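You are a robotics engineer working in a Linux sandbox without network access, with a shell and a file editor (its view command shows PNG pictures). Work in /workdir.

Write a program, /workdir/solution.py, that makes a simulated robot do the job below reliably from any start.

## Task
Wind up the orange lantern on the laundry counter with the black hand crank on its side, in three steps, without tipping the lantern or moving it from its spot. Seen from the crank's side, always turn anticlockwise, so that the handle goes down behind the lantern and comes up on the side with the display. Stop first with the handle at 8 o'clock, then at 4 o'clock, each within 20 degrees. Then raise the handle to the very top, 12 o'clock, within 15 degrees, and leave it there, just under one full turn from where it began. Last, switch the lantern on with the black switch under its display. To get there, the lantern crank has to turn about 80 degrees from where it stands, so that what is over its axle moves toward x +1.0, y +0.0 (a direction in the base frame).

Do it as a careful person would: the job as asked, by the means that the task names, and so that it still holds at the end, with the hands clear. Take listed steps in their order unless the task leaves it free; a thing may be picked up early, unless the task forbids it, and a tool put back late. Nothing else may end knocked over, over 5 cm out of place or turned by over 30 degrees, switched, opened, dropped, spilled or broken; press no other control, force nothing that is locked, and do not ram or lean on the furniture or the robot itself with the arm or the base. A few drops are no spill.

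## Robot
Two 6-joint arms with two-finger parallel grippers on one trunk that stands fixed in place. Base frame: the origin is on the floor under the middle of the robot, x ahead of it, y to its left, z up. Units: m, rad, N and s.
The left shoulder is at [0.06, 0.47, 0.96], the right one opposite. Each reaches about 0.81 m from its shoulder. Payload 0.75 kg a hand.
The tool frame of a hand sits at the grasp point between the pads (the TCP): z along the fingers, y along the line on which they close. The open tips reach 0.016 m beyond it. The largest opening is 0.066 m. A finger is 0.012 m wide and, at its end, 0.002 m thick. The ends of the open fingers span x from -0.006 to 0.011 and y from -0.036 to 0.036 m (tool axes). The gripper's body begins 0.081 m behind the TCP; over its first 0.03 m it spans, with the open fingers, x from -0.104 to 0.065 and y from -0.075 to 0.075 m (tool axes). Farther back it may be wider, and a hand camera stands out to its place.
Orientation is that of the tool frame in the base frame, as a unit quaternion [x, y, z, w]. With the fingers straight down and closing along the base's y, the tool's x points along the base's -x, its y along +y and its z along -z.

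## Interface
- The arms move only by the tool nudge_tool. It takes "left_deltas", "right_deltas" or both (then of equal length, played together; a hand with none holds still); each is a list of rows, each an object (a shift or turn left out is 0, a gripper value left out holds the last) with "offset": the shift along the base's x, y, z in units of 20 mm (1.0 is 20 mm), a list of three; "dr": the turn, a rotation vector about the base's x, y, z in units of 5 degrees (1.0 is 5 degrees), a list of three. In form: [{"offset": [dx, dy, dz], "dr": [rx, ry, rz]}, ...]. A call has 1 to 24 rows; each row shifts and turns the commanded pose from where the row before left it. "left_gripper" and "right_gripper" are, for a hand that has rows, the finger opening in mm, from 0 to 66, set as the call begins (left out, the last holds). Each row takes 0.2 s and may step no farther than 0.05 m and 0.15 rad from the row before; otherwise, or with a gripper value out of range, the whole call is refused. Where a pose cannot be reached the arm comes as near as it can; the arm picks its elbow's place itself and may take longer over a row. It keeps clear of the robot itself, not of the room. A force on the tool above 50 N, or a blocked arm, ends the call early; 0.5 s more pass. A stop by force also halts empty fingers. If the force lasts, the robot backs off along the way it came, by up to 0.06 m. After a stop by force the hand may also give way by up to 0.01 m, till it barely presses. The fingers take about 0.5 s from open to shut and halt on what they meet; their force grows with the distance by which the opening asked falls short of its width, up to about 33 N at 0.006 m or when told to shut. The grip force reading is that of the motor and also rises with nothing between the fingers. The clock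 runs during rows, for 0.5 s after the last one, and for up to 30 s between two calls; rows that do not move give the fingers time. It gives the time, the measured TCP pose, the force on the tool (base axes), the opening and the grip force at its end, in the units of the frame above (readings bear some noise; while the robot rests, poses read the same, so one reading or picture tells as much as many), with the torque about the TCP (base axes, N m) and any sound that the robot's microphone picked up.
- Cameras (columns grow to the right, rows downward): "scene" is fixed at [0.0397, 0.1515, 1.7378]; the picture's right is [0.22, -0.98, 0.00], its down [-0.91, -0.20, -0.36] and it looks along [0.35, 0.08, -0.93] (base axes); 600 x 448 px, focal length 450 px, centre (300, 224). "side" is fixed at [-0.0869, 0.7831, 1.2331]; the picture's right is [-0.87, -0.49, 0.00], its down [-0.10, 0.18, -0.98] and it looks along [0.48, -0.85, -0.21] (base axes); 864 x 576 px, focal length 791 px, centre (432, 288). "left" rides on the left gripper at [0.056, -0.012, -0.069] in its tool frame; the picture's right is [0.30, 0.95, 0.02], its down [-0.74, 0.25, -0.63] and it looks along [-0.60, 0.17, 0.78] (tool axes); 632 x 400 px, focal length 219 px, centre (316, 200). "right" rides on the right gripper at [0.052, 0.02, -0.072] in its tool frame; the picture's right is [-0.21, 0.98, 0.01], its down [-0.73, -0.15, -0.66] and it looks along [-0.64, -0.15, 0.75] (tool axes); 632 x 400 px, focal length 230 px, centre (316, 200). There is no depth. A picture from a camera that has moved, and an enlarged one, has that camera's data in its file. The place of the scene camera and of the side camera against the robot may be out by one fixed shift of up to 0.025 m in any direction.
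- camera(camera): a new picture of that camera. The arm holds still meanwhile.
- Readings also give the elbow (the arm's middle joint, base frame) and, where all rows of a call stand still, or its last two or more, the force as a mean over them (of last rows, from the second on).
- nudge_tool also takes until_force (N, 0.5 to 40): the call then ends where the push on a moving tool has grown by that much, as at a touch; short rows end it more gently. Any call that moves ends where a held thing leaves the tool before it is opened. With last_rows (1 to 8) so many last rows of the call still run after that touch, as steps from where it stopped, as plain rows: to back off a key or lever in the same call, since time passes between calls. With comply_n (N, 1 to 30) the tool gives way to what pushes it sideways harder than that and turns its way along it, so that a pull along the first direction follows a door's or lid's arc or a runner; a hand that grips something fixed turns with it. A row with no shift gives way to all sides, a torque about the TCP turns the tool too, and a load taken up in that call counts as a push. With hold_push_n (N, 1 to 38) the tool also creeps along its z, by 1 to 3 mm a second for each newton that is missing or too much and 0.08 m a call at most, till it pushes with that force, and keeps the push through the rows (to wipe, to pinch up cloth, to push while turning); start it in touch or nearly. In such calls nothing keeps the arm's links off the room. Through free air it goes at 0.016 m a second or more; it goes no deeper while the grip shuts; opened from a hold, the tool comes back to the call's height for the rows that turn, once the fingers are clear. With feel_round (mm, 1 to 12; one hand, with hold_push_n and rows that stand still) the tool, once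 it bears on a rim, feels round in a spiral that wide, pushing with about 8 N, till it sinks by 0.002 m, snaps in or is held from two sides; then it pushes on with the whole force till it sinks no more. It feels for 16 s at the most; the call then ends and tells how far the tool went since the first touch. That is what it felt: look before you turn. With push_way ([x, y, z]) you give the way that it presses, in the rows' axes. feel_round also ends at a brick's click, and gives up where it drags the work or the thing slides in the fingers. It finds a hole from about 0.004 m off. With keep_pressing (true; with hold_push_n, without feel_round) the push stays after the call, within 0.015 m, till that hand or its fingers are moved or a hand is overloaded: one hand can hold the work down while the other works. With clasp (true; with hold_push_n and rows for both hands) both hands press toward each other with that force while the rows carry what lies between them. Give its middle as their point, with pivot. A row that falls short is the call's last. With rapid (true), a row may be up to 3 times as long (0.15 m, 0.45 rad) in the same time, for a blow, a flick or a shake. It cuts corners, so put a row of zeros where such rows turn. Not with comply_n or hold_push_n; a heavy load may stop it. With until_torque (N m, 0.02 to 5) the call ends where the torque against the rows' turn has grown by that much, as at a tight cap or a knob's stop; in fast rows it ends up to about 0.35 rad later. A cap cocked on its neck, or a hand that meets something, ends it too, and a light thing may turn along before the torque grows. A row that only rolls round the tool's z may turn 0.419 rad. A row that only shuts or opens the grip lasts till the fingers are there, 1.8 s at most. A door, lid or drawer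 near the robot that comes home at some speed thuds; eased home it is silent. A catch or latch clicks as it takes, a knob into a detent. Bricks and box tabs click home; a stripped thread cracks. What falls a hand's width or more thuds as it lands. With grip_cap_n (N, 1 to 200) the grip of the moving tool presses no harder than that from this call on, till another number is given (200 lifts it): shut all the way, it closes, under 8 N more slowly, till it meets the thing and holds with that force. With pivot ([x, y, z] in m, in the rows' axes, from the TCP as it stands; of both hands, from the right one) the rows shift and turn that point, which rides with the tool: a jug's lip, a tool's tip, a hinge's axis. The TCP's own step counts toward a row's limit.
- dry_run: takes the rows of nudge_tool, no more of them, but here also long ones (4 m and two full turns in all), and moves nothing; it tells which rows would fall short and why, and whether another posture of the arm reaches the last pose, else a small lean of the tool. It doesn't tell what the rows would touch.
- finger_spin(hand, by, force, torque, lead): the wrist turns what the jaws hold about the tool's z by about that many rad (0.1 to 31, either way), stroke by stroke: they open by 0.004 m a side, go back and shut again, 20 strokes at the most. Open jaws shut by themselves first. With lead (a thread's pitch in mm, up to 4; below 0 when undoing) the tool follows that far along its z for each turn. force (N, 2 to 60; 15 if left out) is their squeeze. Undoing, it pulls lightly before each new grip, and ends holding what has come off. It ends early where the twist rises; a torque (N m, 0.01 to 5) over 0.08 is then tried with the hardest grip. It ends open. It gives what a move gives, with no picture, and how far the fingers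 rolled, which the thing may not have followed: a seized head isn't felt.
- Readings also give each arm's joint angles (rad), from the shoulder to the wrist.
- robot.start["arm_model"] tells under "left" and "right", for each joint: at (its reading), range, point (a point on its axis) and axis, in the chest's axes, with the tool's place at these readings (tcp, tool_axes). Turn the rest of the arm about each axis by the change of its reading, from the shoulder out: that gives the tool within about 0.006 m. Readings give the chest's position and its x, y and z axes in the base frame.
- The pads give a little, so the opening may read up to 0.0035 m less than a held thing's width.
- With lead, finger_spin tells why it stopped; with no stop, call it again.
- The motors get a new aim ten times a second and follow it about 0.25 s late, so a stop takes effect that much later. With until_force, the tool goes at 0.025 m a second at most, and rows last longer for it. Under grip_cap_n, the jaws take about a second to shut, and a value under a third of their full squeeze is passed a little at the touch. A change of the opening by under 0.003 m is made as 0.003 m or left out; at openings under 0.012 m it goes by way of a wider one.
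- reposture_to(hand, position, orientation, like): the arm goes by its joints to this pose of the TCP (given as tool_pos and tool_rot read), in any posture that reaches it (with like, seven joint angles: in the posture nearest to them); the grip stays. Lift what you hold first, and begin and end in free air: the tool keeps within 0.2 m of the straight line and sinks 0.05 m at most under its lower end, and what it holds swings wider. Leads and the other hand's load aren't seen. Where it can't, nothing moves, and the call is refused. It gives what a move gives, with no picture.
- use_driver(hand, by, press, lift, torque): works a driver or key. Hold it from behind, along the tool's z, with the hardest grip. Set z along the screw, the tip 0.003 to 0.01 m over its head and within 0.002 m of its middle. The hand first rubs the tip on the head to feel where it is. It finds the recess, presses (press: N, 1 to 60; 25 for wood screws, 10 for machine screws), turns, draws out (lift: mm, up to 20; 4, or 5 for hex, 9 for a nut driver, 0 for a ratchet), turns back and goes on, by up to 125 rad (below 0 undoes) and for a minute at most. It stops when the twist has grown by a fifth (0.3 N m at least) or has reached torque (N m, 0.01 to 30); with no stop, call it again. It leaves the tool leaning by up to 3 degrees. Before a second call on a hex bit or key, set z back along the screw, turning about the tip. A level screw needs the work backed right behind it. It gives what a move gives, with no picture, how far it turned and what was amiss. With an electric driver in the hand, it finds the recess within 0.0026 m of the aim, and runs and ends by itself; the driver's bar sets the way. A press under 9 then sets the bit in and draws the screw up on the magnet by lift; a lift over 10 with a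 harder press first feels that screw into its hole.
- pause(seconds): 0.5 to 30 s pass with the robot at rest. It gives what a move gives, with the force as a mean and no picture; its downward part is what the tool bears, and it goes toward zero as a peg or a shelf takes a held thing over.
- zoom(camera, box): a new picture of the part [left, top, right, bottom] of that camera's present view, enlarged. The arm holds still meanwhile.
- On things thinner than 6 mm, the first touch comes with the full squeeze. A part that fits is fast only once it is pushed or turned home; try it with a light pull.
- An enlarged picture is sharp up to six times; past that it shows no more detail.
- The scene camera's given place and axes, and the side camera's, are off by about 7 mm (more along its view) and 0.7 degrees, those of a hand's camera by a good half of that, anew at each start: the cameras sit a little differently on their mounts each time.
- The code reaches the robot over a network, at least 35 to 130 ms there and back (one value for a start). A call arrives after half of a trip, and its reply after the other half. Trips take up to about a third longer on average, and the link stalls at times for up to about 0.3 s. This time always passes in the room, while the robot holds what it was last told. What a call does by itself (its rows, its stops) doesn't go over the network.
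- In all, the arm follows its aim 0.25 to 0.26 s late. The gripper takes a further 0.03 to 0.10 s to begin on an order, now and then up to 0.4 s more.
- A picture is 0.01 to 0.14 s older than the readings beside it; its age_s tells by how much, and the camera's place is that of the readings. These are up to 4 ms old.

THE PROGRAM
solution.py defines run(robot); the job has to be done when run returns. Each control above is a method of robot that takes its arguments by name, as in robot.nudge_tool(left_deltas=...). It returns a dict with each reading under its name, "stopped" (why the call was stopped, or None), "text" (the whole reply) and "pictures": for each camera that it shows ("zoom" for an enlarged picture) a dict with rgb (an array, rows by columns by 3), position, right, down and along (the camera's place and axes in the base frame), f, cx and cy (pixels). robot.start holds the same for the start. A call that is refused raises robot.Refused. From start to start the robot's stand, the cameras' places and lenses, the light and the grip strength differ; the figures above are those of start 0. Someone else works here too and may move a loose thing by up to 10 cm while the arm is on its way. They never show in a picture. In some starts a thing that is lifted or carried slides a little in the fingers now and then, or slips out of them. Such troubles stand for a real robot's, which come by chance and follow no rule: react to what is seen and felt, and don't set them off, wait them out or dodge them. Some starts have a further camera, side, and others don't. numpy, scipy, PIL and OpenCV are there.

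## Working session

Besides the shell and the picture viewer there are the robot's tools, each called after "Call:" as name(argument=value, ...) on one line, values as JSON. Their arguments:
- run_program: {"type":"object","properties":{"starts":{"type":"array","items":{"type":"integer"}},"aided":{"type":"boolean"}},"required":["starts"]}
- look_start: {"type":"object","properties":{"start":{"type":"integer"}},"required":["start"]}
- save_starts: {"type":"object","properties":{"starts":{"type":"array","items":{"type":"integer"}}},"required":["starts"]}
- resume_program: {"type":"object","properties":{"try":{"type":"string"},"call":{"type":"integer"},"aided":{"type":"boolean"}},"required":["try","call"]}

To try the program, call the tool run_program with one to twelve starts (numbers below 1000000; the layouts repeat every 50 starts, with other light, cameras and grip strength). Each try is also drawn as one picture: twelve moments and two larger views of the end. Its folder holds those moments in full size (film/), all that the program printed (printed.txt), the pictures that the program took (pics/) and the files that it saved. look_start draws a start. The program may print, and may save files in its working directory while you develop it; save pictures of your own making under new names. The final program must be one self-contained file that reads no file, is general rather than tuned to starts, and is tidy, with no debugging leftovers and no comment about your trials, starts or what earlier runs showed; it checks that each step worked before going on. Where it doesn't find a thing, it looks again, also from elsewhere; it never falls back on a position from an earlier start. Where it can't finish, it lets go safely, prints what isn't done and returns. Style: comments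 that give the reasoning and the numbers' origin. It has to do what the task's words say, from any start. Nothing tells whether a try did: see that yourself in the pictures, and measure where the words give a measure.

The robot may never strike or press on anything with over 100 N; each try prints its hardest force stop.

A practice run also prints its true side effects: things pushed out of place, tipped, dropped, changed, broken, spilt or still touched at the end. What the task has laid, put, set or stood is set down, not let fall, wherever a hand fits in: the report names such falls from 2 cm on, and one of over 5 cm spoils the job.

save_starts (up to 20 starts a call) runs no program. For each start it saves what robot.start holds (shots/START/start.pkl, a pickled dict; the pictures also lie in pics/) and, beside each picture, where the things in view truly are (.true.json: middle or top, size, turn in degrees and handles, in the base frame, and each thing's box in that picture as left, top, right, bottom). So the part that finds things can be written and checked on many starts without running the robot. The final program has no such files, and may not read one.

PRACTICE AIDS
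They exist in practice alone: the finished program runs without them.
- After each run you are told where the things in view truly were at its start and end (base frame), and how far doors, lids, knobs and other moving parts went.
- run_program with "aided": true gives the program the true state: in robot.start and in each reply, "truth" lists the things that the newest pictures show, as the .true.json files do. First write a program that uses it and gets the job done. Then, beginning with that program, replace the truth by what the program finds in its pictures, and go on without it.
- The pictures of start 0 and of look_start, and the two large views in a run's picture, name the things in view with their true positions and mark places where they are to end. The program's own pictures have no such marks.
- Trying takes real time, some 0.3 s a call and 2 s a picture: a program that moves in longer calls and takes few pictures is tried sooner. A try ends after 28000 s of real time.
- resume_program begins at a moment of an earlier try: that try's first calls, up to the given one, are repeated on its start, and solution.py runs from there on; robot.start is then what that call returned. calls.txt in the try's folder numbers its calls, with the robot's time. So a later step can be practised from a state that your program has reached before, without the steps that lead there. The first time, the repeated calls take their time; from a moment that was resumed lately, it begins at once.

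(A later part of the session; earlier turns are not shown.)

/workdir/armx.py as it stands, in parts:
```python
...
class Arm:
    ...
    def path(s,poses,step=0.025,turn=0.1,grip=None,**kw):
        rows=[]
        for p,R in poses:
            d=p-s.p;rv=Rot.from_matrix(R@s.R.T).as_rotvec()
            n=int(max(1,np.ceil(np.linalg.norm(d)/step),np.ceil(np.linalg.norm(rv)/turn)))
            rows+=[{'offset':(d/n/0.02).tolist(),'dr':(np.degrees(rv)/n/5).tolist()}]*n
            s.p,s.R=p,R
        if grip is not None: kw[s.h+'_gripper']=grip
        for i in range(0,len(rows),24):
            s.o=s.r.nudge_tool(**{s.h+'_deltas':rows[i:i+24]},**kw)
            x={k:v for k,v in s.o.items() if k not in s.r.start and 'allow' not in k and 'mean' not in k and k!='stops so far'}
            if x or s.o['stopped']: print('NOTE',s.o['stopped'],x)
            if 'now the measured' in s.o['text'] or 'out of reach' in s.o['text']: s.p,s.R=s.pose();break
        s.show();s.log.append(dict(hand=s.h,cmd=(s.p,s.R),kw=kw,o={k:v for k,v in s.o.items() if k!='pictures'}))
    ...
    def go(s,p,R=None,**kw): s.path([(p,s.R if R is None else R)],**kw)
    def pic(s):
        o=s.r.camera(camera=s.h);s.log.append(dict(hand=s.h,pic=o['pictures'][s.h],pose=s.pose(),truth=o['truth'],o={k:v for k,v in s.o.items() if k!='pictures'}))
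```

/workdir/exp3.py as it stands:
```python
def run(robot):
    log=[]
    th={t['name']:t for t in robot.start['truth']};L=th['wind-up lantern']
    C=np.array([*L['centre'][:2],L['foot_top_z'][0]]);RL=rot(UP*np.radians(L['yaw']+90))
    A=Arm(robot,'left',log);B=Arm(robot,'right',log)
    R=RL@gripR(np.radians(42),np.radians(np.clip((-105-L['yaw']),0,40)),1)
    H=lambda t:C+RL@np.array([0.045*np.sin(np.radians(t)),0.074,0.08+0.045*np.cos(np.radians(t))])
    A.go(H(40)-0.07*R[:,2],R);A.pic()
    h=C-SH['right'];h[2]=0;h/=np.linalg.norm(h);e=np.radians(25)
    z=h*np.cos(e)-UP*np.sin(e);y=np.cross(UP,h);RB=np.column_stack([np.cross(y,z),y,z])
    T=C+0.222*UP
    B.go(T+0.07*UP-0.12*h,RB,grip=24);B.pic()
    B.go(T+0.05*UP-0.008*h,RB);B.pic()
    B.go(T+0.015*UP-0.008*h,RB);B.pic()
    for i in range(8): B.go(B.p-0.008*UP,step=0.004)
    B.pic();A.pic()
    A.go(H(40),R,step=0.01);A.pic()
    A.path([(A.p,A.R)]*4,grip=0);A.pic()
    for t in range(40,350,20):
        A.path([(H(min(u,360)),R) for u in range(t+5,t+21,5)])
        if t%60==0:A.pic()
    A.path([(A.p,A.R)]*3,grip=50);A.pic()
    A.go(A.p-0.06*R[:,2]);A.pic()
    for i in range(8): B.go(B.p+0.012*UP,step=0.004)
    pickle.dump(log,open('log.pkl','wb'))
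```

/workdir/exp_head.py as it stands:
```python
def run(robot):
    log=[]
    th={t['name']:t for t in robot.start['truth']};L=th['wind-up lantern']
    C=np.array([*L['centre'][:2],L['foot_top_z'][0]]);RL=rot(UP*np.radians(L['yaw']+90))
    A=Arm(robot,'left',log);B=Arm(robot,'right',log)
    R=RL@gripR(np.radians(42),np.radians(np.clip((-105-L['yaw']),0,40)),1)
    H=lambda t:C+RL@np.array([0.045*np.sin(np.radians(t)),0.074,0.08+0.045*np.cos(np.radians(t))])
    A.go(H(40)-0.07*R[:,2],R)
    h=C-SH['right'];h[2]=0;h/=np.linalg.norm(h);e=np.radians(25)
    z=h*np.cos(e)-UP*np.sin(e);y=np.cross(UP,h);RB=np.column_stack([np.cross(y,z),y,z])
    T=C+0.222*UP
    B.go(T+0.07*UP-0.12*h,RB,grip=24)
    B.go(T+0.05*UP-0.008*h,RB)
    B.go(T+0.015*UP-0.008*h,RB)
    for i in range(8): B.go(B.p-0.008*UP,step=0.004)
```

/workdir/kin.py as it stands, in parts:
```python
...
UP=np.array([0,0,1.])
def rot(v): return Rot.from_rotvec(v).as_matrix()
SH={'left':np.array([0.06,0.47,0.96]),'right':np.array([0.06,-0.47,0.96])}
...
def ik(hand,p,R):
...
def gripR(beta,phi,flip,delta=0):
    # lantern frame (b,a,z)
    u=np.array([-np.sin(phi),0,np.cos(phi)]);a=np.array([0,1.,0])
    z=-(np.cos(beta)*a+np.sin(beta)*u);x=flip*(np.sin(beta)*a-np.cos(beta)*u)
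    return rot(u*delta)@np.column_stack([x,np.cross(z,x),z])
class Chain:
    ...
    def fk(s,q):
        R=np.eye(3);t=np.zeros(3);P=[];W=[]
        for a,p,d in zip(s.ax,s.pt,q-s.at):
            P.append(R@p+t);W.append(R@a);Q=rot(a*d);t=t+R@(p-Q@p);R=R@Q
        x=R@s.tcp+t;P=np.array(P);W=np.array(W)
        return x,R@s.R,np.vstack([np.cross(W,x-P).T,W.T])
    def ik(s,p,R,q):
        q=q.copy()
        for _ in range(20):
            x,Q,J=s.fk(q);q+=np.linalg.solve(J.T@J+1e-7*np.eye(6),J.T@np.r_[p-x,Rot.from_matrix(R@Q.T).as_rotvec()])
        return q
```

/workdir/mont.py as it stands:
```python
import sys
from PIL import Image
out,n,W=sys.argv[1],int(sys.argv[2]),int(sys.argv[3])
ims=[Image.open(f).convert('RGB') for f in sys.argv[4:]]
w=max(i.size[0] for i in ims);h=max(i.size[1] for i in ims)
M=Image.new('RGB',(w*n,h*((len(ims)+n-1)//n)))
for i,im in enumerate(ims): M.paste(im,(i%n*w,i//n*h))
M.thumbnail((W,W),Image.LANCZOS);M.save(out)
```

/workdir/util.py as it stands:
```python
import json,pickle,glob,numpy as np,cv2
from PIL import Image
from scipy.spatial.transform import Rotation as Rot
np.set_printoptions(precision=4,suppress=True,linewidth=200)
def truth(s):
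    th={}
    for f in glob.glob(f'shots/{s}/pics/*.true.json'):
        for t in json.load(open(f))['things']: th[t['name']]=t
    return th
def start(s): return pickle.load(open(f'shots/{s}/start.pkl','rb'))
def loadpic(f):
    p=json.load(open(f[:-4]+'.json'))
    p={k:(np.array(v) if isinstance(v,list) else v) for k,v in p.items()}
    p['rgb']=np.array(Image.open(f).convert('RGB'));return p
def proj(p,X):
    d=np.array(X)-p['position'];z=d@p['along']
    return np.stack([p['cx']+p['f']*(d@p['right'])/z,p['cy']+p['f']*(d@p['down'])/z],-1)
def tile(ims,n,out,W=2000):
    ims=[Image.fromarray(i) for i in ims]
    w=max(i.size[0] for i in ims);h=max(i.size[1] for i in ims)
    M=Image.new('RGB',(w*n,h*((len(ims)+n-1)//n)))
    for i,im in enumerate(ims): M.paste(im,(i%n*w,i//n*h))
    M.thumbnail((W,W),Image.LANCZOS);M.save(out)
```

Call:
run_program(starts=[1], aided=true)

```text
start 1: the program ran to its end; ended at 45 s after 39 calls; force stops 0; side effects: the hand isn't clear of lantern crank; picture: runs/008_start1/film.png
truly, at the start (base frame, m): lantern crank middle [0.506, 0.106, 0.98], turned to 40.0 degrees (shut 0.0, open 360.0); lantern switch middle [0.43, 0.051, 0.919], turned to -10.0 degrees (shut -10.0, open 10.0); wind-up lantern middle [0.48, 0.047, 0.985], turned -94.0 degrees; canvas shoe middle [0.411, -0.297, 0.911], turned -8.0 degrees; hand towel middle [0.571, 0.517, 0.936], its own corners [[0.398, 0.509, 0.818], [0.72, 0.492, 0.807], [0.733, 0.507, 0.839], [0.42, 0.553, 0.819]], 12% lying open; tea towel middle [0.699, 0.421, 1.188], its own corners [[0.555, 0.431, 1.085], [0.826, 0.394, 1.094], [0.838, 0.422, 1.087], [0.567, 0.449, 1.096]], 12% lying open
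truly, at the end (base frame, m): lantern crank middle [0.521, 0.107, 0.957], turned to 86.1 degrees (shut 0.0, open 360.0); lantern switch middle [0.434, 0.052, 0.919], turned to -10.0 degrees (shut -10.0, open 10.0); wind-up lantern middle [0.483, 0.049, 0.985], turned -94.0 degrees; succulent middle [0.871, 0.037, 0.929], turned 15.0 degrees; tea towel middle [0.699, 0.421, 1.188], its own corners [[0.555, 0.431, 1.085], [0.826, 0.394, 1.094], [0.838, 0.422, 1.087], [0.567, 0.449, 1.096]], 12% lying open; hand towel middle [0.571, 0.517, 0.936], its own corners [[0.398, 0.509, 0.818], [0.72, 0.492, 0.807], [0.733, 0.507, 0.839], [0.42, 0.553, 0.819]], 12% lying open; canvas shoe middle [0.411, -0.297, 0.911], turned -8.0 degrees; shoe dryer middle [0.685, -0.248, 0.944], turned -95.0 degrees
truly, parts that move: lantern crank turns from 0 (shut) to 360 (open) degrees: 40 at the start, 40 to 86.1 on the way, 86.1 at the end; lantern switch turns from -10 (shut) to 10 (open) degrees: -10 at the start, -10 to -10 on the way, -10 at the end
-1.2  0.3 -0.6] F [-2.8, 4.6, 12.0] 0.0109 40.0 [[0.48, 0.047, 0.985], -95.0, 0]
l err [-4.5 -3.  20.4] [-2.1  0.3 -0.7] F [-14.3, 6.7, 12.7] 0.0109 40.6 [[0.48, 0.047, 0.985], -95.0, 0]
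l err [-4.4 -3.2 21.5] [-2.3  0.1 -0.5] F [-15.0, 7.3, 13.1] 0.0106 44.6 [[0.48, 0.047, 0.985], -95.0, 0]
l err [-4.6 -4.  20.2] [-2.3  0.3 -0.8] F [-14.9, 6.7, 11.6] 0.0109 51.1 [[0.48, 0.047, 0.985], -95.0, 0]
l err [-4.4 -4.3 20.8] [-2.4  0.2 -0.6] F [-14.4, 7.2, 12.9] 0.011 55.9 [[0.48, 0.047, 0.985], -95.0, 0]
NOTE stopped in row 1 (left hand): the held thing left the tool; the commanded pose is now the measured one {'stopped in row 1 (left hand)': 'the held thing left the tool; the commanded pose is now the measured one'}
l err [0. 0. 0.] [0. 0. 0.] F [-2.6, 0.5, -0.1] 0.0106 63.2 [[0.48, 0.047, 0.985], -96.0, 0]
l err [-0.6 -4.  22.5] [-2.3 -0.9  0.2] F [0.9, 1.5, 12.3] 0.0106 63.4 [[0.48, 0.05, 0.986], -99.0, 1]
l err [-1.  -4.  26.1] [-2.2 -1.3  0.3] F [-0.3, 0.8, 13.8] 0.0104 63.6 [[0.48, 0.051, 0.986], -100.0, 1]
l err [-0.9 -4.2 30.1] [-2.3 -1.8  0.2] F [0.7, 0.9, 15.1] 0.0106 63.6 [[0.48, 0.052, 0.986], -101.0, 1]
l err [-0.2 -4.4 33.1] [-2.4 -2.2  0.2] F [5.0, -1.8, 18.9] 0.0107 64.9 [[0.48, 0.052, 0.986], -102.0, 1]
l err [ 0.2 -4.6 34.1] [-2.5 -2.5  0.1] F [8.0, -4.1, 18.4] 0.0114 68.6 [[0.479, 0.053, 0.986], -102.0, 1]
l err [ 0.8 -4.9 37.1] [-2.7 -2.7  0.2] F [7.3, -2.7, 19.8] 0.011 70.6 [[0.479, 0.053, 0.986], -102.0, 1]
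l err [ 1.4 -5.1 37.4] [-2.9 -2.9  0.4] F [8.4, -4.3, 19.4] 0.0109 75.4 [[0.479, 0.053, 0.986], -102.0, 1]
l err [ 2.1 -5.2 34. ] [-2.6 -2.7  0.3] F [9.6, -4.6, 17.3] 0.0117 84.7 [[0.48, 0.053, 0.986], -101.0, 1]
l err [ 2.  -4.8 25.1] [-2.5 -2.1  0.6] F [-0.8, -1.2, 10.1] 0.0115 85.7 [[0.48, 0.053, 0.986], -100.0, 1]
l err [ 1.1 -2.8 16.9] [-1.8 -1.4  0.5] F [-5.8, 0.6, 5.7] 0.0115 86.0 [[0.481, 0.052, 0.986], -98.0, 1]
l err [-0.1 -1.5  9.2] [-1.  -0.8  0.5] F [-8.8, 3.0, 2.0] 0.0114 86.1 [[0.483, 0.05, 0.986], -96.0, 1]
NOTE stopped in row 1 (left hand): the held thing left the tool; the commanded pose is now the measured one {'stopped in row 1 (left hand)': 'the held thing left the tool; the commanded pose is now the measured one'}
l err [0. 0. 0.] [0. 0. 0.] F [-9.5, 3.5, -2.1] 0.0099 86.1 [[0.483, 0.049, 0.985], -94.0, 0]
l err [-1.1 -0.1 -5.8] [ 0.1  0.7 -0.2] F [-10.3, 3.2, -5.0] 0.0098 86.1 [[0.483, 0.049, 0.985], -94.0, 0]
l err [-0.8  0.  -9.5] [ 0.3  1.1 -0.2] F [-7.1, 2.2, -6.1] 0.0098 86.1 [[0.483, 0.049, 0.985], -94.0, 0]
```

```bash
cd /workdir; sed -n 12,16p runs/008_start1/printed.txt;  python3 mont.py pics/a.png 3 1500 $(ls runs/008_start1/pics/*t.png | sed -n 3,15p)
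```

```text
r err [ 1.3 -2.  68.4] [ 6.9 -3.1  0.3] F [18.2, 16.9, 34.3] 0.0246 40.0 [[0.48, 0.047, 0.985], -94.0, 0]
l err [ 0.1  3.3 -1.7] [-0.1  1.1 -0.4] F [-12.7, 6.0, -1.6] 0.0101 40.0 [[0.48, 0.047, 0.985], -94.0, 0]
l err [1.2 2.1 1.2] [-0.3  0.5 -0.4] F [3.8, 0.0, 5.3] 0.0101 40.0 [[0.48, 0.047, 0.985], -94.0, 0]
l err [0.4 2.4 1.9] [-0.3  0.7 -0.5] F [4.8, -0.5, 6.5] 0.0101 40.0 [[0.48, 0.047, 0.985], -94.0, 0]
l err [-1.2  0.9  4.4] [-0.7  0.6 -0.4] F [-1.7, 0.2, 6.7] 0.0102 40.0 [[0.48, 0.047, 0.985], -94.0, 0]
```

View /workdir/pics/a.png

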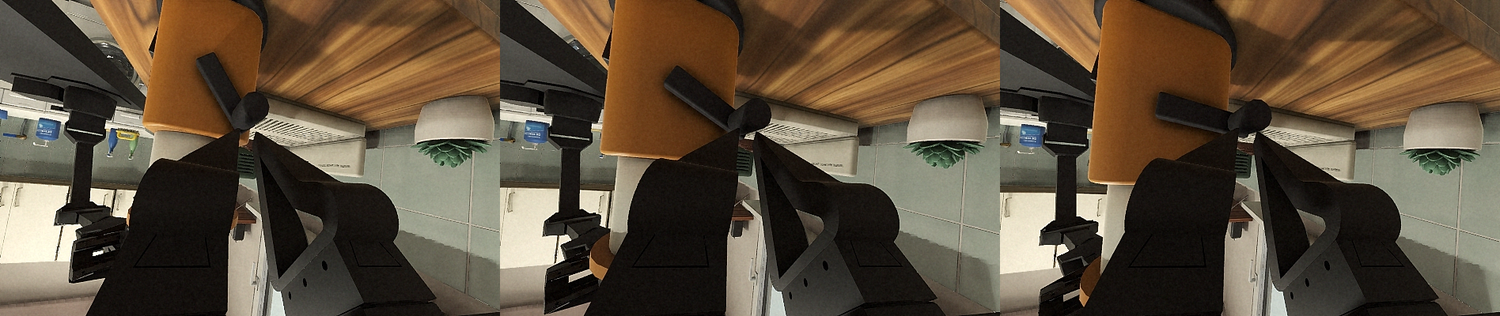

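```bash
cd /workdir; cat > c5.py <<'E'
from util import *;from kin import *
import sys
for run,h,sl in (('006_start1','left',slice(1,30,2)),('008_start1','right',slice(0,20)),('008_start1','left',slice(1,10))):
  log=pickle.load(open(f'runs/{run}/log.pkl','rb'));print(run,h)
  ch=Chain(start(1),h)
  for e in [e for e in log if 'cmd' in e and e['hand']==h][sl]:
        o=e['o'];q=np.array(o[h+'_joint angles'])[ch.J];x,R,J=ch.fk(q)
        qm=ch.ik(np.array(o[h+'_tool_pos']),Rot.from_quat(o[h+'_tool_rot']).as_matrix(),q)
        F=np.array(o.get(h+'_mean force',o[h+'_contact_force']));T=np.array(o[h+'_ft_torque'])
        dq=ch.ik(*e['cmd'],q)-qm
        print((dq*1000).round(0),(-J.T@np.r_[F,T]).round(2),F.round(0),T,q[2])
E
python3 c5.py
```

```text
006_start1 left
[  2.  -4.  -4.  -5. -14.  -6.] [-3.26 -0.67 -4.55  0.94 -3.76 -0.01] [-20.   4.  -6.] [ 0.09 -0.25  0.28] 1.147
[  9. -12.  16.  -5. -27.  -1.] [ 0.83  2.58  2.17 -0.69  0.24  0.02] [3. 0. 6.] [ 0.15  0.21 -0.34] 1.241
[  4.  -9.   5. -17. -18.  -1.] [-3.7  -1.46 -4.91  0.52 -4.4   0.03] [-23.   5.  -8.] [-0.24 -0.24  0.25] 0.908
[  9.  -9.  14. -11. -22.  -4.] [ 0.86  2.56  2.13 -0.64  0.58 -0.02] [ 4. -0.  6.] [ 0.23  0.19 -0.26] 0.937
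[  2. -46.  14.  -4. -27.  -4.] [ 2.89 -1.03  3.97 -0.73  3.76 -0.  ] [21. -6.  1.] [ 0.14  0.24 -0.33] 1.312
[  9.  -8.   2. -18. -12.   4.] [-2.75 -1.45 -5.03  0.71 -4.37  0.02] [-22.   7.  -8.] [-0.24 -0.27  0.25] 0.941
[  4. -15.  31.  -7. -35.  -8.] [ 0.2   2.67  2.27 -0.81  0.43  0.01] [ 4. -1.  6.] [ 0.17  0.27 -0.32] 1.042
[  5. -53.  30. -10. -28. -10.] [ 3.28 -0.72  4.13 -0.54  4.86 -0.01] [23. -6.  3.] [ 0.06 -0.13  0.16] 1.077
[ 10. -46.  21. -15. -29.   3.] [ 3.48 -0.17  4.41 -0.48  4.08 -0.02] [22. -5.  3.] [ 0.    0.3  -0.26] 1.129
[  1. -46.  16.  -6. -15.  -7.] [ 2.27 -1.44  2.46 -0.11  3.65 -0.02] [15. -5. -1.] [ 0.14 -0.28  0.34] 1.155
[  9. -15.   7. -15. -29.   3.] [-2.26 -1.   -4.55  0.79 -4.19  0.02] [-17.   7.  -4.] [ 0.    0.29 -0.31] 1.101
[  3. -48.  21.  -8. -30.  -4.] [ 2.21 -0.67  3.83 -0.5   3.46  0.06] [19. -7.  1.] [ 0.21  0.21 -0.33] 1.251
[  1. -47.  25.  -3. -17.  -7.] [ 2.53 -1.12  3.75 -0.63  4.1   0.02] [18. -6. -0.] [ 0.17 -0.27  0.3 ] 1.374
[ 11. -21.   9. -16. -23.   4.] [-1.78 -1.4  -3.94  0.98 -2.4   0.  ] [-14.   3.  -6.] [-0.15 -0.25  0.29] 1.286
[  8. -14.   8. -17. -18.  -0.] [-2.86 -1.24 -4.81  0.88 -4.07 -0.05] [-21.   6.  -7.] [-0.13 -0.22  0.34] 1.012
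008_start1 right
[ 10. -29.  23. -74. -32.  71.] [-0.46  0.07  4.8  -0.04  2.41  0.08] [11. 14.  7.] [-0.44  0.25  0.05] 1.557
[ 13.   1.  -0. -68. -16.  64.] [-0.09 -2.02 -6.05  0.01 -3.48 -0.05] [-15. -18. -10.] [ 0.36 -0.22 -0.03] 1.077
[ 11.  -6.  29. -78. -21.  71.] [-0.31  4.48  6.91 -0.2   3.3  -0.07] [11. 14. 12.] [-0.2   0.25  0.  ] 1.164
[ 12.   3.  32. -88. -18.  77.] [ 0.35  7.13  9.25 -0.19  4.2  -0.11] [13. 15. 16.] [-0.2   0.31  0.02] 1.187
[ 12.   9.  38. -92. -13.  76.] [-0.27  8.53 10.   -0.28  4.34 -0.11] [11. 14. 18.] [-0.2   0.33  0.04] 1.203
[ 11.  23.  32. -98.  -4.  80.] [ 0.35 10.62 11.4  -0.27  4.79 -0.15] [12. 13. 21.] [-0.19  0.36  0.02] 1.227
[  12.   31.   37. -114.   -3.   97.] [ 0.12 12.11 12.57 -0.32  5.2  -0.15] [11. 14. 23.] [-0.17  0.37  0.07] 1.244
[  13.   40.   38. -131.    4.  112.] [ 0.81 14.05 14.42 -0.31  5.95 -0.17] [13. 14. 26.] [-0.14  0.37  0.06] 1.264
[  11.   44.   48. -122.    2.   99.] [ 0.84 15.52 15.4  -0.42  6.27 -0.27] [13. 14. 29.] [-0.09  0.45  0.04] 1.272
[  11.   57.   44. -136.   11.  111.] [ 1.85 16.78 17.06 -0.38  6.97 -0.27] [16. 15. 31.] [-0.09  0.46  0.07] 1.293
[  13.   65.   48. -164.   13.  135.] [ 2.14 18.41 18.85 -0.48  7.69 -0.35] [18. 17. 34.] [0.   0.5  0.09] 1.306
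008_start1 left
[  9.  -9.   7.  -8. -22.  -0.] [-1.88 -0.11 -2.97  0.55 -3.14 -0.03] [-13.   6.  -2.] [ 0.22  0.25 -0.26] 1.091
[  8.  -9.  16.  -7. -21.   0.] [ 0.99  2.38  2.09 -0.5   0.42  0.01] [4. 0. 5.] [ 0.19  0.25 -0.31] 1.126
[  8.  -6.  14.  -6. -24.  -1.] [ 1.12  3.07  2.77 -0.71  0.68  0.03] [ 5. -0.  6.] [ 0.18  0.21 -0.29] 1.168
[  6.   0.   8. -14. -20.   0.] [-0.8   3.45  1.68 -0.89 -0.69 -0.01] [-2.  0.  7.] [ 0.15  0.28 -0.31] 1.169
[  4.  12.   9. -17. -26.  -2.] [ 0.77  6.43  2.94 -1.12 -1.05 -0.04] [-3.  5. 12.] [ 0.19  0.35 -0.36] 1.169
[  1.  20.  16. -29. -32.  -8.] [-2.27  7.32  1.15 -1.3  -3.38 -0.08] [-14.   7.  13.] [ 0.18  0.38 -0.34] 1.169
[  2.  24.  10. -34. -27.  -5.] [-2.23  7.62  1.17 -1.33 -3.51 -0.07] [-15.   7.  13.] [ 0.14  0.36 -0.34] 1.164
[  1.  18.  16. -35. -32.  -4.] [-2.43  6.71  0.67 -1.2  -3.48 -0.11] [-15.   7.  12.] [ 0.11  0.38 -0.3 ] 1.157
[  0.  22.  11. -36. -26.  -4.] [-2.06  7.4   1.14 -1.25 -3.4  -0.06] [-14.   7.  13.] [ 0.15  0.35 -0.34] 1.154
```

```bash
cd /workdir; cat > c5.py <<'E'
from util import *;from kin import *
import sys
for run,h,sl in (('006_start1','left',slice(3,30,2)),('006_start1','right',slice(2,30,2)),('006_start6','right',slice(2,30,2))):
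  log=pickle.load(open(f'runs/{run}/log.pkl','rb'));print(run,h)
  ch=Chain(start(int(run[-1])),h)
  for e in [e for e in log if 'cmd' in e and e['hand']==h][sl]:
        o=e['o'];q=np.array(o[h+'_joint angles'])[ch.J];x,R,J=ch.fk(q)
        qm=ch.ik(np.array(o[h+'_tool_pos']),Rot.from_quat(o[h+'_tool_rot']).as_matrix(),q)
        F=np.array(o.get(h+'_mean force',o[h+'_contact_force']));T=np.array(o[h+'_ft_torque'])
        dq=ch.ik(*e['cmd'],q)-q
        Jw=J[:3,:3]+np.cross(J[3:,:3].T,-0.1997*R[:,2]).T
        print((dq*1000).round(0),(-Jw.T@F).round(2),(-J[3:,3:].T@T).round(2),((qm-q)*1000).round(0)[:3])
E
python3 c5.py
```

```text
006_start1 left
[ 11. -11.  12.  -7. -25.   1.] [0.63 2.26 1.86] [ 0.15 -0.4   0.02] [ 1.  1. -4.]
[  5.  -8.   6. -16. -19.  -2.] [-0.61  1.64 -1.81] [-0.15  0.39  0.03] [0. 0. 1.]
[  9.  -7.  13. -11. -21.  -5.] [0.46 2.17 1.74] [ 0.16 -0.36 -0.02] [ 0.  2. -1.]
[  2. -43.  11.  -5. -24.  -4.] [-0.13 -3.38  1.61] [ 0.14 -0.4  -0.  ] [ 0.  2. -3.]
[ 10.  -8.   3. -17. -15.   2.] [ 0.1   1.8  -1.79] [-0.12  0.42  0.02] [1. 0. 1.]
[  4. -15.  31.  -8. -35.  -8.] [-0.05  2.29  1.89] [ 0.1  -0.44  0.01] [-0. -0. -1.]
[  4. -51.  28.  -9. -27. -11.] [-0.45 -3.86  1.  ] [ 0.08  0.2  -0.01] [-1.  2. -2.]
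[ 11. -44.  19. -17. -29.   5.] [ 0.72 -3.21  1.37] [-0.07 -0.39 -0.02] [ 1.  1. -2.]
[  2. -44.  14.  -7. -14.  -5.] [-0.62 -3.67  0.24] [ 0.17  0.43 -0.02] [ 1.  2. -1.]
[  8. -14.   5. -14. -26.   4.] [ 0.64  2.05 -1.5 ] [-0.08 -0.42  0.02] [-1.  1. -2.]
[  3. -47.  19.  -9. -29.  -2.] [-0.24 -3.16  1.33] [ 0.19 -0.4   0.06] [ 0.  0. -2.]
[  2. -48.  26.  -3. -19.  -8.] [-0.73 -3.69  1.19] [0.16 0.41 0.03] [ 1. -1.  1.]
[ 11. -20.   8. -16. -21.   4.] [ 0.02  0.32 -2.22] [-0.13  0.39  0.  ] [ 0.  1. -1.]
[  9. -14.   8. -16. -18.  -1.] [ 0.01  1.64 -1.93] [-0.06  0.42 -0.06] [ 1. -0.  0.]
006_start1 right
[   4.  -18. -108.  -89.  102.   88.] [-0.31 -0.64  2.41] [ 0.09 -0.52  0.06] [-1. -0. -0.]
[   6.    9. -127. -110.   94.  119.] [-0.77  2.64 -2.  ] [0.13 0.4  0.1 ] [-0. -1.  1.]
[  14.  -24. -123.  -46.  122.   33.] [ 0.38 -4.17  1.31] [-0.08  0.34 -0.08] [-2. -0. -1.]
[   5.   11. -130.  -87.  105.   90.] [-0.78  1.87 -2.3 ] [0.1  0.38 0.1 ] [-0.  1.  1.]
[  13.  -12. -147.  -23.  117.    4.] [ 0.58 -3.49 -2.99] [-0.12  0.46 -0.07] [ 1. -0.  0.]
[   5.   47. -192.  -21.  144.    6.] [-0.39  1.65 -2.5 ] [0.08 0.4  0.02] [-0. -0.  1.]
[  10.  -17. -132.  -41.  117.   29.] [-0.25 -3.15  1.95] [ 0.06 -0.49  0.03] [-0.  0.  1.]
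[  10.    6. -122.  -76.  101.   76.] [-0.65  1.66 -2.72] [0.07 0.46 0.06] [-0. -0.  0.]
[  12.   16. -138.  -63.  107.   69.] [-0.02  1.82 -2.54] [0.12 0.42 0.09] [-0. -1.  2.]
[  13.    0. -143.  -68.  111.   63.] [ 0.33 -0.57 -1.64] [-0.09 -0.34 -0.06] [-1. -1.  4.]
[  21.  -26.  -98. -129.   89.  138.] [ 1.02 -1.46  2.87] [ 0.2  -0.49  0.18] [ 0.  1. -2.]
[  12.  -37.  -97. -108.   96.  103.] [ 0.67 -2.99  2.3 ] [-0.09 -0.48 -0.08] [-1.  1.  0.]
[   9.   27. -153.  -51.  115.   40.] [-0.18  1.55 -2.72] [-0.12  0.42 -0.06] [ 0. -2.  3.]
[   9.   17. -139.  -57.  100.   47.] [-0.14  2.56 -1.78] [ 0.1  -0.52  0.07] [-0.  0. -0.]
006_start6 right
[  5.   4. -47. -68.  41.  60.] [-0.48  2.44  1.57] [ 0.08 -0.45  0.07] [-1. -1.  2.]
[  7.   6. -69. -68.  45.  71.] [-0.61  1.83 -2.31] [0.03 0.32 0.04] [ 1. -1.  0.]
[ 11. -24. -69. -37.  69.  34.] [ 0.4 -4.   0.9] [-0.09  0.29 -0.05] [-1.  0. -2.]
[  7.  10. -75. -54.  54.  51.] [-0.69  1.96 -2.26] [0.09 0.4  0.06] [-0.  0. -1.]
[ 14. -24. -84. -34.  68.  25.] [ 0.53 -3.96 -2.78] [-0.07  0.38 -0.01] [ 0. -1.  1.]
[   5.   36. -117.  -26.   79.   13.] [-0.5   1.75 -1.97] [ 0.03  0.36 -0.02] [1. 1. 1.]
[ 12. -27. -54. -46.  47.  36.] [-0.2  -3.4   1.85] [ 0.1  -0.41  0.04] [ 0. -0. -0.]
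[  8.   8. -53. -56.  50.  50.] [-0.53  1.94  1.81] [0.07 0.18 0.01] [ 2.  0. -0.]
[ 11.  12. -79. -53.  53.  47.] [-0.18  1.73 -2.15] [0.12 0.25 0.09] [ 0. -2.  1.]
[ 12.  -6. -81. -44.  63.  40.] [ 0.52 -0.53 -1.02] [-0.08 -0.42 -0.03] [ 0.  0. -3.]
[ 10. -36. -50. -75.  46.  70.] [ 0.22 -3.41  2.03] [ 0.08 -0.42  0.07] [-1. -1.  2.]
[ 14. -35. -38. -85.  37.  84.] [ 0.69 -3.2   2.12] [-0.07 -0.4  -0.06] [-1. -1.  1.]
[ 10.  19. -84. -49.  58.  36.] [-0.06  1.7  -2.35] [-0.09  0.35 -0.07] [-0.  1. -4.]
[ 12.  20. -90. -47.  54.  36.] [ 0.17  2.64 -1.52] [ 0.03 -0.42 -0.  ] [2. 0. 1.]
```

```bash
cd /workdir; python3 - <<'E'
s=open('/workdir/exp_head.py').read()
s=s[:s.index("    B.go(T+0.015*UP")]
s=s.replace("T+0.05*UP-0.008*h","T+0.08*UP-0.04*h")
s+='''
    rng=np.random.default_rng(1);log.clear()
    for X in (A,B):
        ch=Chain(robot.start,X.h);q0=ch.ik(X.p,X.R,np.array(X.o[X.h+'_joint angles'])[ch.J])
        for i in range(30):
            p,Q,_=ch.fk(q0+rng.uniform(-1,1,6)*[.008,.025,.014,.012,.012,.02]);X.path([(p,Q)]*4)
    pickle.dump(log,open('log.pkl','wb'))
    print(' '*2000)
'''
open('/workdir/exp5.py','w').write(s)
E
cat kin.py armx.py exp5.py > solution.py
```

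```text
(no output)
```

Call:
run_program(starts=[1,18], aided=true)

```text
start 1: the program ran to its end; ended at 98 s after 63 calls; force stops 0; side effects: none; picture: runs/009_start1/film.png
truly, at the start (base frame, m): lantern crank middle [0.506, 0.106, 0.98], turned to 40.0 degrees (shut 0.0, open 360.0); lantern switch middle [0.43, 0.051, 0.919], turned to -10.0 degrees (shut -10.0, open 10.0); wind-up lantern middle [0.48, 0.047, 0.985], turned -94.0 degrees; canvas shoe middle [0.411, -0.297, 0.911], turned -8.0 degrees; hand towel middle [0.571, 0.517, 0.936], its own corners [[0.398, 0.509, 0.818], [0.72, 0.492, 0.807], [0.733, 0.507, 0.839], [0.42, 0.553, 0.819]], 12% lying open; tea towel middle [0.699, 0.421, 1.188], its own corners [[0.555, 0.431, 1.085], [0.826, 0.394, 1.094], [0.838, 0.422, 1.087], [0.567, 0.449, 1.096]], 12% lying open
truly, at the end (base frame, m): lantern crank middle [0.506, 0.106, 0.98], turned to 40.0 degrees (shut 0.0, open 360.0); lantern switch middle [0.43, 0.051, 0.919], turned to -10.0 degrees (shut -10.0, open 10.0); wind-up lantern middle [0.48, 0.047, 0.985], turned -94.0 degrees; tea towel middle [0.699, 0.421, 1.188], its own corners [[0.555, 0.431, 1.085], [0.826, 0.394, 1.094], [0.838, 0.422, 1.087], [0.567, 0.449, 1.096]], 12% lying open; hand towel middle [0.571, 0.517, 0.936], its own corners [[0.398, 0.509, 0.818], [0.72, 0.492, 0.807], [0.733, 0.507, 0.839], [0.42, 0.553, 0.819]], 12% lying open; succulent middle [0.871, 0.037, 0.929], turned 15.0 degrees; canvas shoe middle [0.411, -0.297, 0.911], turned -8.0 degrees; shoe dryer middle [0.685, -0.248, 0.944], turned -95.0 degrees
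truly, parts that move: lantern crank turns from 0 (shut) to 360 (open) degrees: 40 at the start, 40 to 40 on the way, 40 at the end; lantern switch turns from -10 (shut) to 10 (open) degrees: -10 at the start, -10 to -10 on the way, -10 at the end
 1.1] F [2.4, 3.5, 2.7] 0.0243 40.0 [[0.48, 0.047, 0.985], -94.0, 0]
r err [  6.1   5.3 -16.9] [-1.6  1.7  0.8] F [13.3, 15.4, 6.8] 0.0243 40.0 [[0.48, 0.047, 0.985], -94.0, 0]
r err [  2.7   5.7 -16.9] [-1.3  2.   1.1] F [0.4, 0.7, -6.9] 0.0243 40.0 [[0.48, 0.047, 0.985], -94.0, 0]
r err [ 0.2 -0.  -3.1] [-0.5  0.9  0.8] F [-4.4, -7.3, -2.3] 0.0243 40.0 [[0.48, 0.047, 0.985], -94.0, 0]
r err [  1.4   3.1 -10.7] [-0.9  1.6  1.1] F [-7.9, -7.4, -8.9] 0.0243 40.0 [[0.48, 0.047, 0.985], -94.0, 0]

start 18: the program ran to its end; ended at 92 s after 63 calls; force stops 0; side effects: none; picture: runs/009_start18/film.png
truly, at the start (base frame, m): lantern crank middle [0.418, 0.114, 0.992], turned to 40.0 degrees (shut 0.0, open 360.0); lantern switch middle [0.419, 0.02, 0.93], turned to -10.0 degrees (shut -10.0, open 10.0); wind-up lantern middle [0.45, 0.058, 0.996], turned -40.0 degrees; canvas shoe middle [0.425, -0.281, 0.922], turned 0.0 degrees; hand towel middle [0.478, 0.547, 0.947], its own corners [[0.308, 0.516, 0.829], [0.629, 0.541, 0.819], [0.641, 0.558, 0.851], [0.324, 0.564, 0.83]], 12% lying open; tea towel middle [0.618, 0.469, 1.199], its own corners [[0.474, 0.459, 1.096], [0.748, 0.458, 1.105], [0.755, 0.487, 1.098], [0.484, 0.479, 1.107]], 12% lying open
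truly, at the end (base frame, m): lantern crank middle [0.418, 0.114, 0.992], turned to 40.0 degrees (shut 0.0, open 360.0); lantern switch middle [0.419, 0.02, 0.93], turned to -10.0 degrees (shut -10.0, open 10.0); wind-up lantern middle [0.45, 0.058, 0.996], turned -40.0 degrees; hand towel middle [0.478, 0.547, 0.947], its own corners [[0.308, 0.516, 0.829], [0.629, 0.541, 0.819], [0.641, 0.558, 0.851], [0.324, 0.564, 0.83]], 12% lying open; tea towel middle [0.618, 0.469, 1.199], its own corners [[0.474, 0.459, 1.096], [0.748, 0.458, 1.105], [0.755, 0.487, 1.098], [0.484, 0.479, 1.107]], 12% lying open; canvas shoe middle [0.425, -0.281, 0.922], turned 0.0 degrees
truly, parts that move: lantern crank turns from 0 (shut) to 360 (open) degrees: 40 at the start, 40 to 40 on the way, 40 at the end; lantern switch turns from -10 (shut) to 10 (open) degrees: -10 at the start, -10 to -10 on the way, -10 at the end
-0.5  0.6  1.1] F [6.5, 8.4, 6.5] 0.024 40.0 [[0.45, 0.058, 0.996], -40.0, 0]
r err [  4.8   6.  -15.9] [-1.7  1.4  0.9] F [11.9, 14.6, 6.1] 0.024 40.0 [[0.45, 0.058, 0.996], -40.0, 0]
r err [  0.8   7.7 -15.4] [-1.3  1.7  1.2] F [0.4, -0.3, -6.6] 0.024 40.0 [[0.45, 0.058, 0.996], -40.0, 0]
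r err [-1.2  2.1 -0.4] [-0.1  0.6  1. ] F [-6.3, -5.6, -3.5] 0.024 40.0 [[0.45, 0.058, 0.996], -40.0, 0]
r err [ 0.2  5.  -8.7] [-0.5  1.5  1. ] F [1.9, 2.9, 0.3] 0.024 40.0 [[0.45, 0.058, 0.996], -40.0, 0]
```

```bash
cd /workdir; cat > c5.py <<'E'
from util import *;from kin import *
ims=[]
for s in (1,18):
 for h in SH:
  log=pickle.load(open(f'runs/009_start{s}/log.pkl','rb'))
  ch=Chain(start(s),h);D=[];TA=[]
  for e in [e for e in log if 'cmd' in e and e['hand']==h]:
        o=e['o'];q=np.array(o[h+'_joint angles'])[ch.J];x,R,J=ch.fk(q)
        F=np.array(o.get(h+'_mean force',o[h+'_contact_force']));T=np.array(o[h+'_ft_torque'])
        dq=ch.ik(*e['cmd'],q)-q
        Jw=J[:3,:3]+np.cross(J[3:,:3].T,-0.1997*R[:,2]).T
        D.append(dq);TA.append(np.r_[-Jw.T@F,-J[3:,3:].T@T])
  D=np.array(D);TA=np.array(TA)
  print(s,h,[(round(float(TA[:,j].std()/D[:,j].std())),round(float(np.corrcoef(D[:,j],TA[:,j])[0,1]),2)) for j in range(6)],TA.min(0).round(2),TA.max(0).round(2))
  for j in range(6):
    im=np.full((200,200,3),255,np.uint8);cv2.rectangle(im,(0,0),(199,199),(0,0,0))
    for a,b in zip(D[:,j],TA[:,j]): cv2.circle(im,(int(10+180*(a-D[:,j].min())/np.ptp(D[:,j])),int(190-180*(b-TA[:,j].min())/np.ptp(TA[:,j]))),2,(255,0,0),-1)
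    ims.append(im)
tile(ims,6,'pics/a.png')
E
python3 c5.py
```

```text
1 left [(131, 0.65), (132, 0.97), (262, 0.63), (38, 0.57), (72, 0.55), (10, 0.19)] [-0.68 -3.88 -2.19 -0.14 -0.42 -0.09] [0.69 2.25 1.67 0.15 0.42 0.06]
1 right [(109, 0.48), (140, 0.98), (210, 0.65), (14, -0.24), (95, 0.46), (12, 0.41)] [-0.44 -4.11 -2.94 -0.14 -0.52 -0.13] [0.52 2.36 2.26 0.15 0.5  0.13]
18 left [(115, 0.46), (128, 0.97), (245, 0.85), (15, 0.03), (106, 0.45), (12, 0.2)] [-0.54 -3.33 -2.4  -0.18 -0.48 -0.18] [0.62 2.08 2.13 0.15 0.45 0.15]
18 right [(83, 0.6), (142, 0.98), (242, 0.67), (9, 0.11), (69, 0.49), (9, -0.04)] [-0.56 -4.16 -2.47 -0.14 -0.48 -0.14] [0.53 2.36 1.82 0.13 0.42 0.14]
```

View /workdir/pics/a.png

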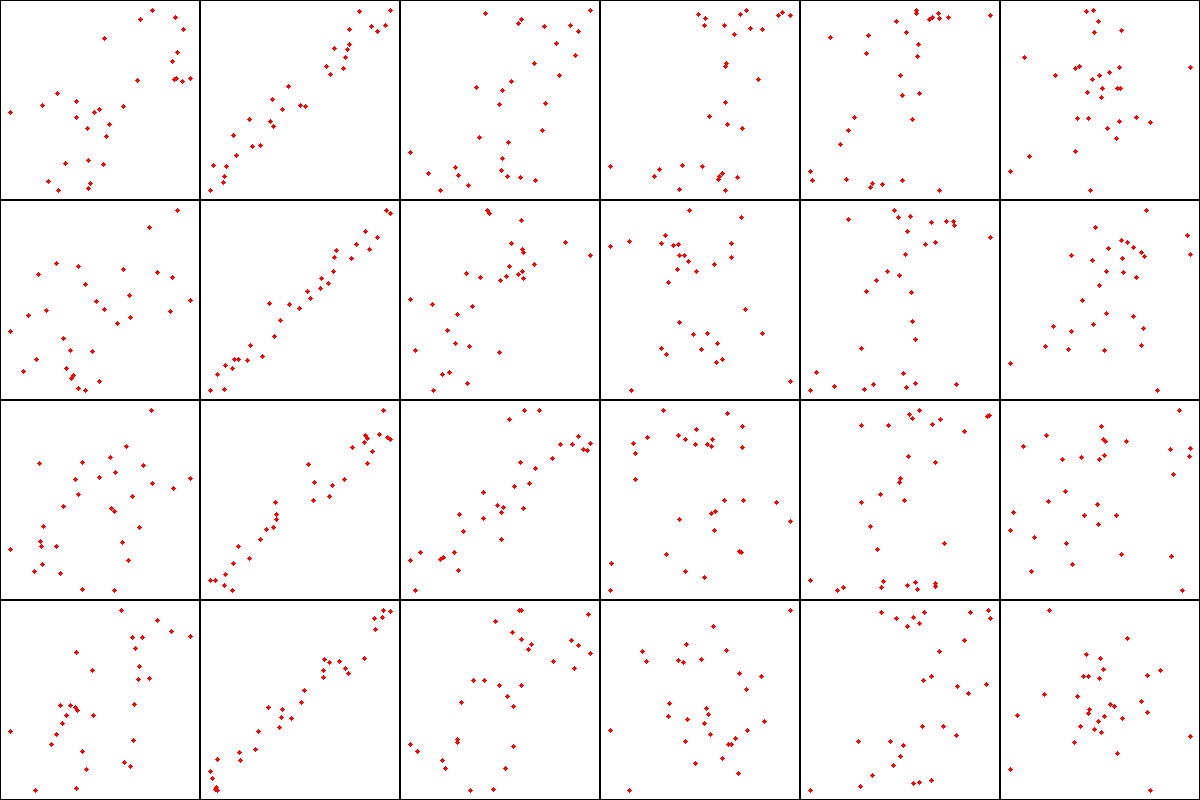

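```bash
cd /workdir; python3 - <<'E'
s=open('/workdir/exp_head.py').read()
s=s[:s.index("    for i in range(8): B.go(B.p-0.008")]
s+='''    B.path([(B.p,B.R)]*15,hold_push_n=25,push_way=[0,0,-1],keep_pressing=True)
'''
open('/workdir/exp_head2.py','w').write(s)
s+='''
    A.go(H(40),R,step=0.01)
    A.path([(A.p,A.R)]*4,grip=0)
    for d in (0,-5,-5,-5,-5,5,5,5,5,5,5,5,5):
        A.go(A.p,rot(RL[:,1]*np.radians(d))@A.R,turn=0.03);print('    ',d,RL.T@A.o['left_ft_torque'],A.o['left_finger_force'],A.o['right_contact_force'])
    A.path([(A.p,A.R)]*3,grip=50)
    pickle.dump(log,open('log.pkl','wb'))
'''
open('/workdir/exp6.py','w').write(s)
E
cat kin.py armx.py exp6.py > solution.py
```

```text
(no output)
```

Call:
run_program(starts=[1], aided=true)

```text
start 1: the program ran to its end; ended at 36 s after 21 calls; force stops 0; side effects: lantern is still touched; picture: runs/010_start1/film.png
truly, at the start (base frame, m): lantern crank middle [0.506, 0.106, 0.98], turned to 40.0 degrees (shut 0.0, open 360.0); lantern switch middle [0.43, 0.051, 0.919], turned to -10.0 degrees (shut -10.0, open 10.0); wind-up lantern middle [0.48, 0.047, 0.985], turned -94.0 degrees; canvas shoe middle [0.411, -0.297, 0.911], turned -8.0 degrees; hand towel middle [0.571, 0.517, 0.936], its own corners [[0.398, 0.509, 0.818], [0.72, 0.492, 0.807], [0.733, 0.507, 0.839], [0.42, 0.553, 0.819]], 12% lying open; tea towel middle [0.699, 0.421, 1.188], its own corners [[0.555, 0.431, 1.085], [0.826, 0.394, 1.094], [0.838, 0.422, 1.087], [0.567, 0.449, 1.096]], 12% lying open
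truly, at the end (base frame, m): lantern crank middle [0.507, 0.107, 0.98], turned to 40.6 degrees (shut 0.0, open 360.0); lantern switch middle [0.431, 0.052, 0.919], turned to -10.0 degrees (shut -10.0, open 10.0); wind-up lantern middle [0.48, 0.048, 0.985], turned -95.0 degrees; succulent middle [0.871, 0.037, 0.929], turned 15.0 degrees; hand towel middle [0.571, 0.517, 0.936], its own corners [[0.398, 0.509, 0.818], [0.72, 0.492, 0.807], [0.733, 0.507, 0.839], [0.42, 0.553, 0.819]], 12% lying open; tea towel middle [0.699, 0.421, 1.188], its own corners [[0.555, 0.431, 1.085], [0.826, 0.394, 1.094], [0.838, 0.422, 1.087], [0.567, 0.449, 1.096]], 12% lying open; canvas shoe middle [0.411, -0.297, 0.911], turned -8.0 degrees; shoe dryer middle [0.685, -0.248, 0.944], turned -95.0 degrees
truly, parts that move: lantern crank turns from 0 (shut) to 360 (open) degrees: 40 at the start, 40 to 40.6 on the way, 40.6 at the end; lantern switch turns from -10 (shut) to 10 (open) degrees: -10 at the start, -10 to -10 on the way, -10 at the end
.047, 0.985], -96.0, 0]
     -5 [-0.2279  0.5354 -0.81  ] 32.9 [17.1, 15.9, 35.2]
NOTE None {'right_still pressing with': 25}
l err [-1.8 -0.4 -0.9] [-0.7  1.7 -1.4] F [9.1, -0.4, 9.6] 0.0181 40.2 [[0.48, 0.047, 0.985], -96.0, 0]
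     -5 [-0.0298  0.5693 -0.88  ] 33.5 [18.0, 15.7, 34.7]
NOTE None {'right_still pressing with': 25}
l err [-2.3 -1.3 -2.1] [-0.6  1.4 -2. ] F [9.4, -3.1, 8.5] 0.0179 40.3 [[0.48, 0.047, 0.985], -96.0, 0]
     -5 [ 0.0904  0.4273 -0.82  ] 32.7 [17.0, 15.6, 34.3]
NOTE None {'right_still pressing with': 25}
l err [-2.8 -2.8 -2.7] [-0.2  1.6 -1.6] F [10.8, -3.5, 7.3] 0.0178 40.3 [[0.48, 0.047, 0.985], -96.0, 0]
     -5 [ 0.0834  0.5271 -0.86  ] 33.1 [16.4, 15.9, 34.7]
NOTE None {'right_still pressing with': 25}
l err [-3.4 -0.5 -2.7] [ 0.2  0.1 -1.9] F [-16.7, 6.1, 0.5] 0.0173 40.3 [[0.48, 0.048, 0.985], -95.0, 0]
     5 [ 0.1369 -0.3814  0.    ] 33.2 [16.9, 15.2, 34.5]
NOTE None {'right_still pressing with': 25}
l err [-2.8  0.4 -3.2] [ 0.2 -0.2 -1.8] F [-16.7, 4.7, 0.2] 0.0173 40.4 [[0.48, 0.048, 0.985], -95.0, 0]
     5 [ 0.3198 -0.5591  0.01  ] 32.9 [17.1, 15.4, 34.0]
NOTE None {'right_still pressing with': 25}
l err [-2.   1.6 -3.8] [ 0.1 -0.1 -1.7] F [-17.9, 6.8, 0.6] 0.0171 40.4 [[0.48, 0.048, 0.985], -95.0, 0]
     5 [-0.0243 -0.5129  0.13  ] 32.8 [17.5, 15.2, 33.5]
NOTE None {'right_still pressing with': 25}
l err [-1.1  2.4 -3.3] [ 0.2 -0.3 -1.5] F [-17.9, 7.8, -0.8] 0.017 40.4 [[0.48, 0.048, 0.985], -95.0, 0]
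     5 [ 0.2001 -0.5674  0.01  ] 32.9 [16.6, 15.4, 35.0]
NOTE None {'right_still pressing with': 25}
l err [-0.3  3.2 -3.9] [ 0.   0.2 -1.2] F [-20.2, 9.9, 0.5] 0.017 40.5 [[0.48, 0.048, 0.985], -95.0, 0]
     5 [-0.0941 -0.5178  0.03  ] 33.1 [16.0, 14.5, 34.5]
NOTE None {'right_still pressing with': 25}
l err [ 0.2  3.9 -4.3] [-0.  -0.2 -1.1] F [-23.5, 11.6, -0.8] 0.0168 40.5 [[0.48, 0.048, 0.985], -95.0, 0]
     5 [ 0.1175 -0.5331  0.1   ] 32.5 [15.6, 14.8, 35.4]
NOTE None {'right_still pressing with': 25}
l err [ 1.2  4.3 -4.1] [-0.1 -0.3 -1. ] F [-22.1, 10.0, 0.5] 0.0168 40.5 [[0.48, 0.048, 0.985], -95.0, 0]
     5 [ 0.1834 -0.7591  0.17  ] 33.5 [15.9, 15.2, 34.6]
NOTE None {'right_still pressing with': 25}
l err [ 1.6  5.2 -4.6] [-0.1 -0.1 -0.7] F [-23.1, 12.7, 0.1] 0.0166 40.6 [[0.48, 0.048, 0.985], -95.0, 0]
     5 [ 0.1623 -0.6001  0.14  ] 32.8 [16.1, 12.8, 34.2]
NOTE None {'right_still pressing with': 25}
l err [ 1.   3.5 -4.5] [0.1 1.  0. ] F [-23.3, 10.0, -3.9] 0.0494 40.6 [[0.48, 0.048, 0.985], -95.0, 0]
```

```bash
cd /workdir; head -12 runs/010_start1/printed.txt
```

```text
l err [-2.1 -0.4 -2.7] [-0.3  1.4 -0.4] F [-19.1, 5.2, -4.5] 0.0659 40.0 [[0.48, 0.047, 0.985], -94.0, 0]
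r err [  2.8   4.6 -10.4] [-1.3  1.8  1.2] F [10.6, 14.3, 7.3] 0.0243 40.0 [[0.48, 0.047, 0.985], -94.0, 0]
r err [ 0.2 -2.2 -2.3] [-0.3  1.   1.2] F [-15.0, -18.1, -10.3] 0.0243 40.0 [[0.48, 0.047, 0.985], -94.0, 0]
r err [1.7 1.  6.6] [0.8 0.5 1. ] F [12.5, 16.5, 12.4] 0.0243 40.0 [[0.48, 0.047, 0.985], -94.0, 0]
NOTE None {'right_still pressing with': 25}
r err [ 1.1 -1.9  4.6] [ 6.4 -2.8  0.4] F [17.0, 15.8, 33.2] 0.0245 40.0 [[0.48, 0.047, 0.985], -94.0, 0]
NOTE None {'right_still pressing with': 25}
l err [0.6 3.1 1.5] [-0.5  0.8 -0.4] F [3.5, -0.5, 5.5] 0.0659 40.0 [[0.48, 0.047, 0.985], -94.0, 0]
NOTE None {'right_still pressing with': 25}
l err [-0.   1.6  1.1] [-0.5  0.5 -0.6] F [5.6, -1.1, 5.9] 0.0181 40.2 [[0.48, 0.047, 0.985], -96.0, 0]
NOTE None {'right_still pressing with': 25}
l err [-0.   1.6  1.1] [-0.5  0.6 -0.7] F [6.3, -1.0, 5.5] 0.0181 40.2 [[0.48, 0.047, 0.985], -96.0, 0]
```

```bash
cd /workdir; sed -i "s/ and k!='stops so far'}/ and k!='stops so far' and 'still pressing' not in k}/" armx.py; cat > exp7.py <<'E'
    G=lambda ph:RL@gripR(np.radians(45),np.radians(ph),1)
    for t0,t1,ph in((40,120,50),(120,210,40),(210,290,30),(290,355,40)):
        if t0==40:
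            A.go(H(t0)-0.03*G(ph)[:,2],G(ph),grip=40);A.go(H(t0),step=0.01)
        else:
            A.path([(H(t0),G(p)) for p in np.linspace(last,ph,16)])
        A.pic()
        A.path([(A.p,A.R)]*4,grip=0)
        for seg in np.array_split(np.arange(t0+5,t1+1,5),3):
            A.path([(H(u),G(ph-(u-t0))) for u in seg]);print('   ',seg[-1])
        last=ph-(t1-t0);A.pic()
        A.path([(A.p,A.R)]*3,grip=40)
    pickle.dump(log,open('log.pkl','wb'))
E
cat kin.py armx.py exp_head2.py exp7.py > solution.py
```

```text
(no output)
```

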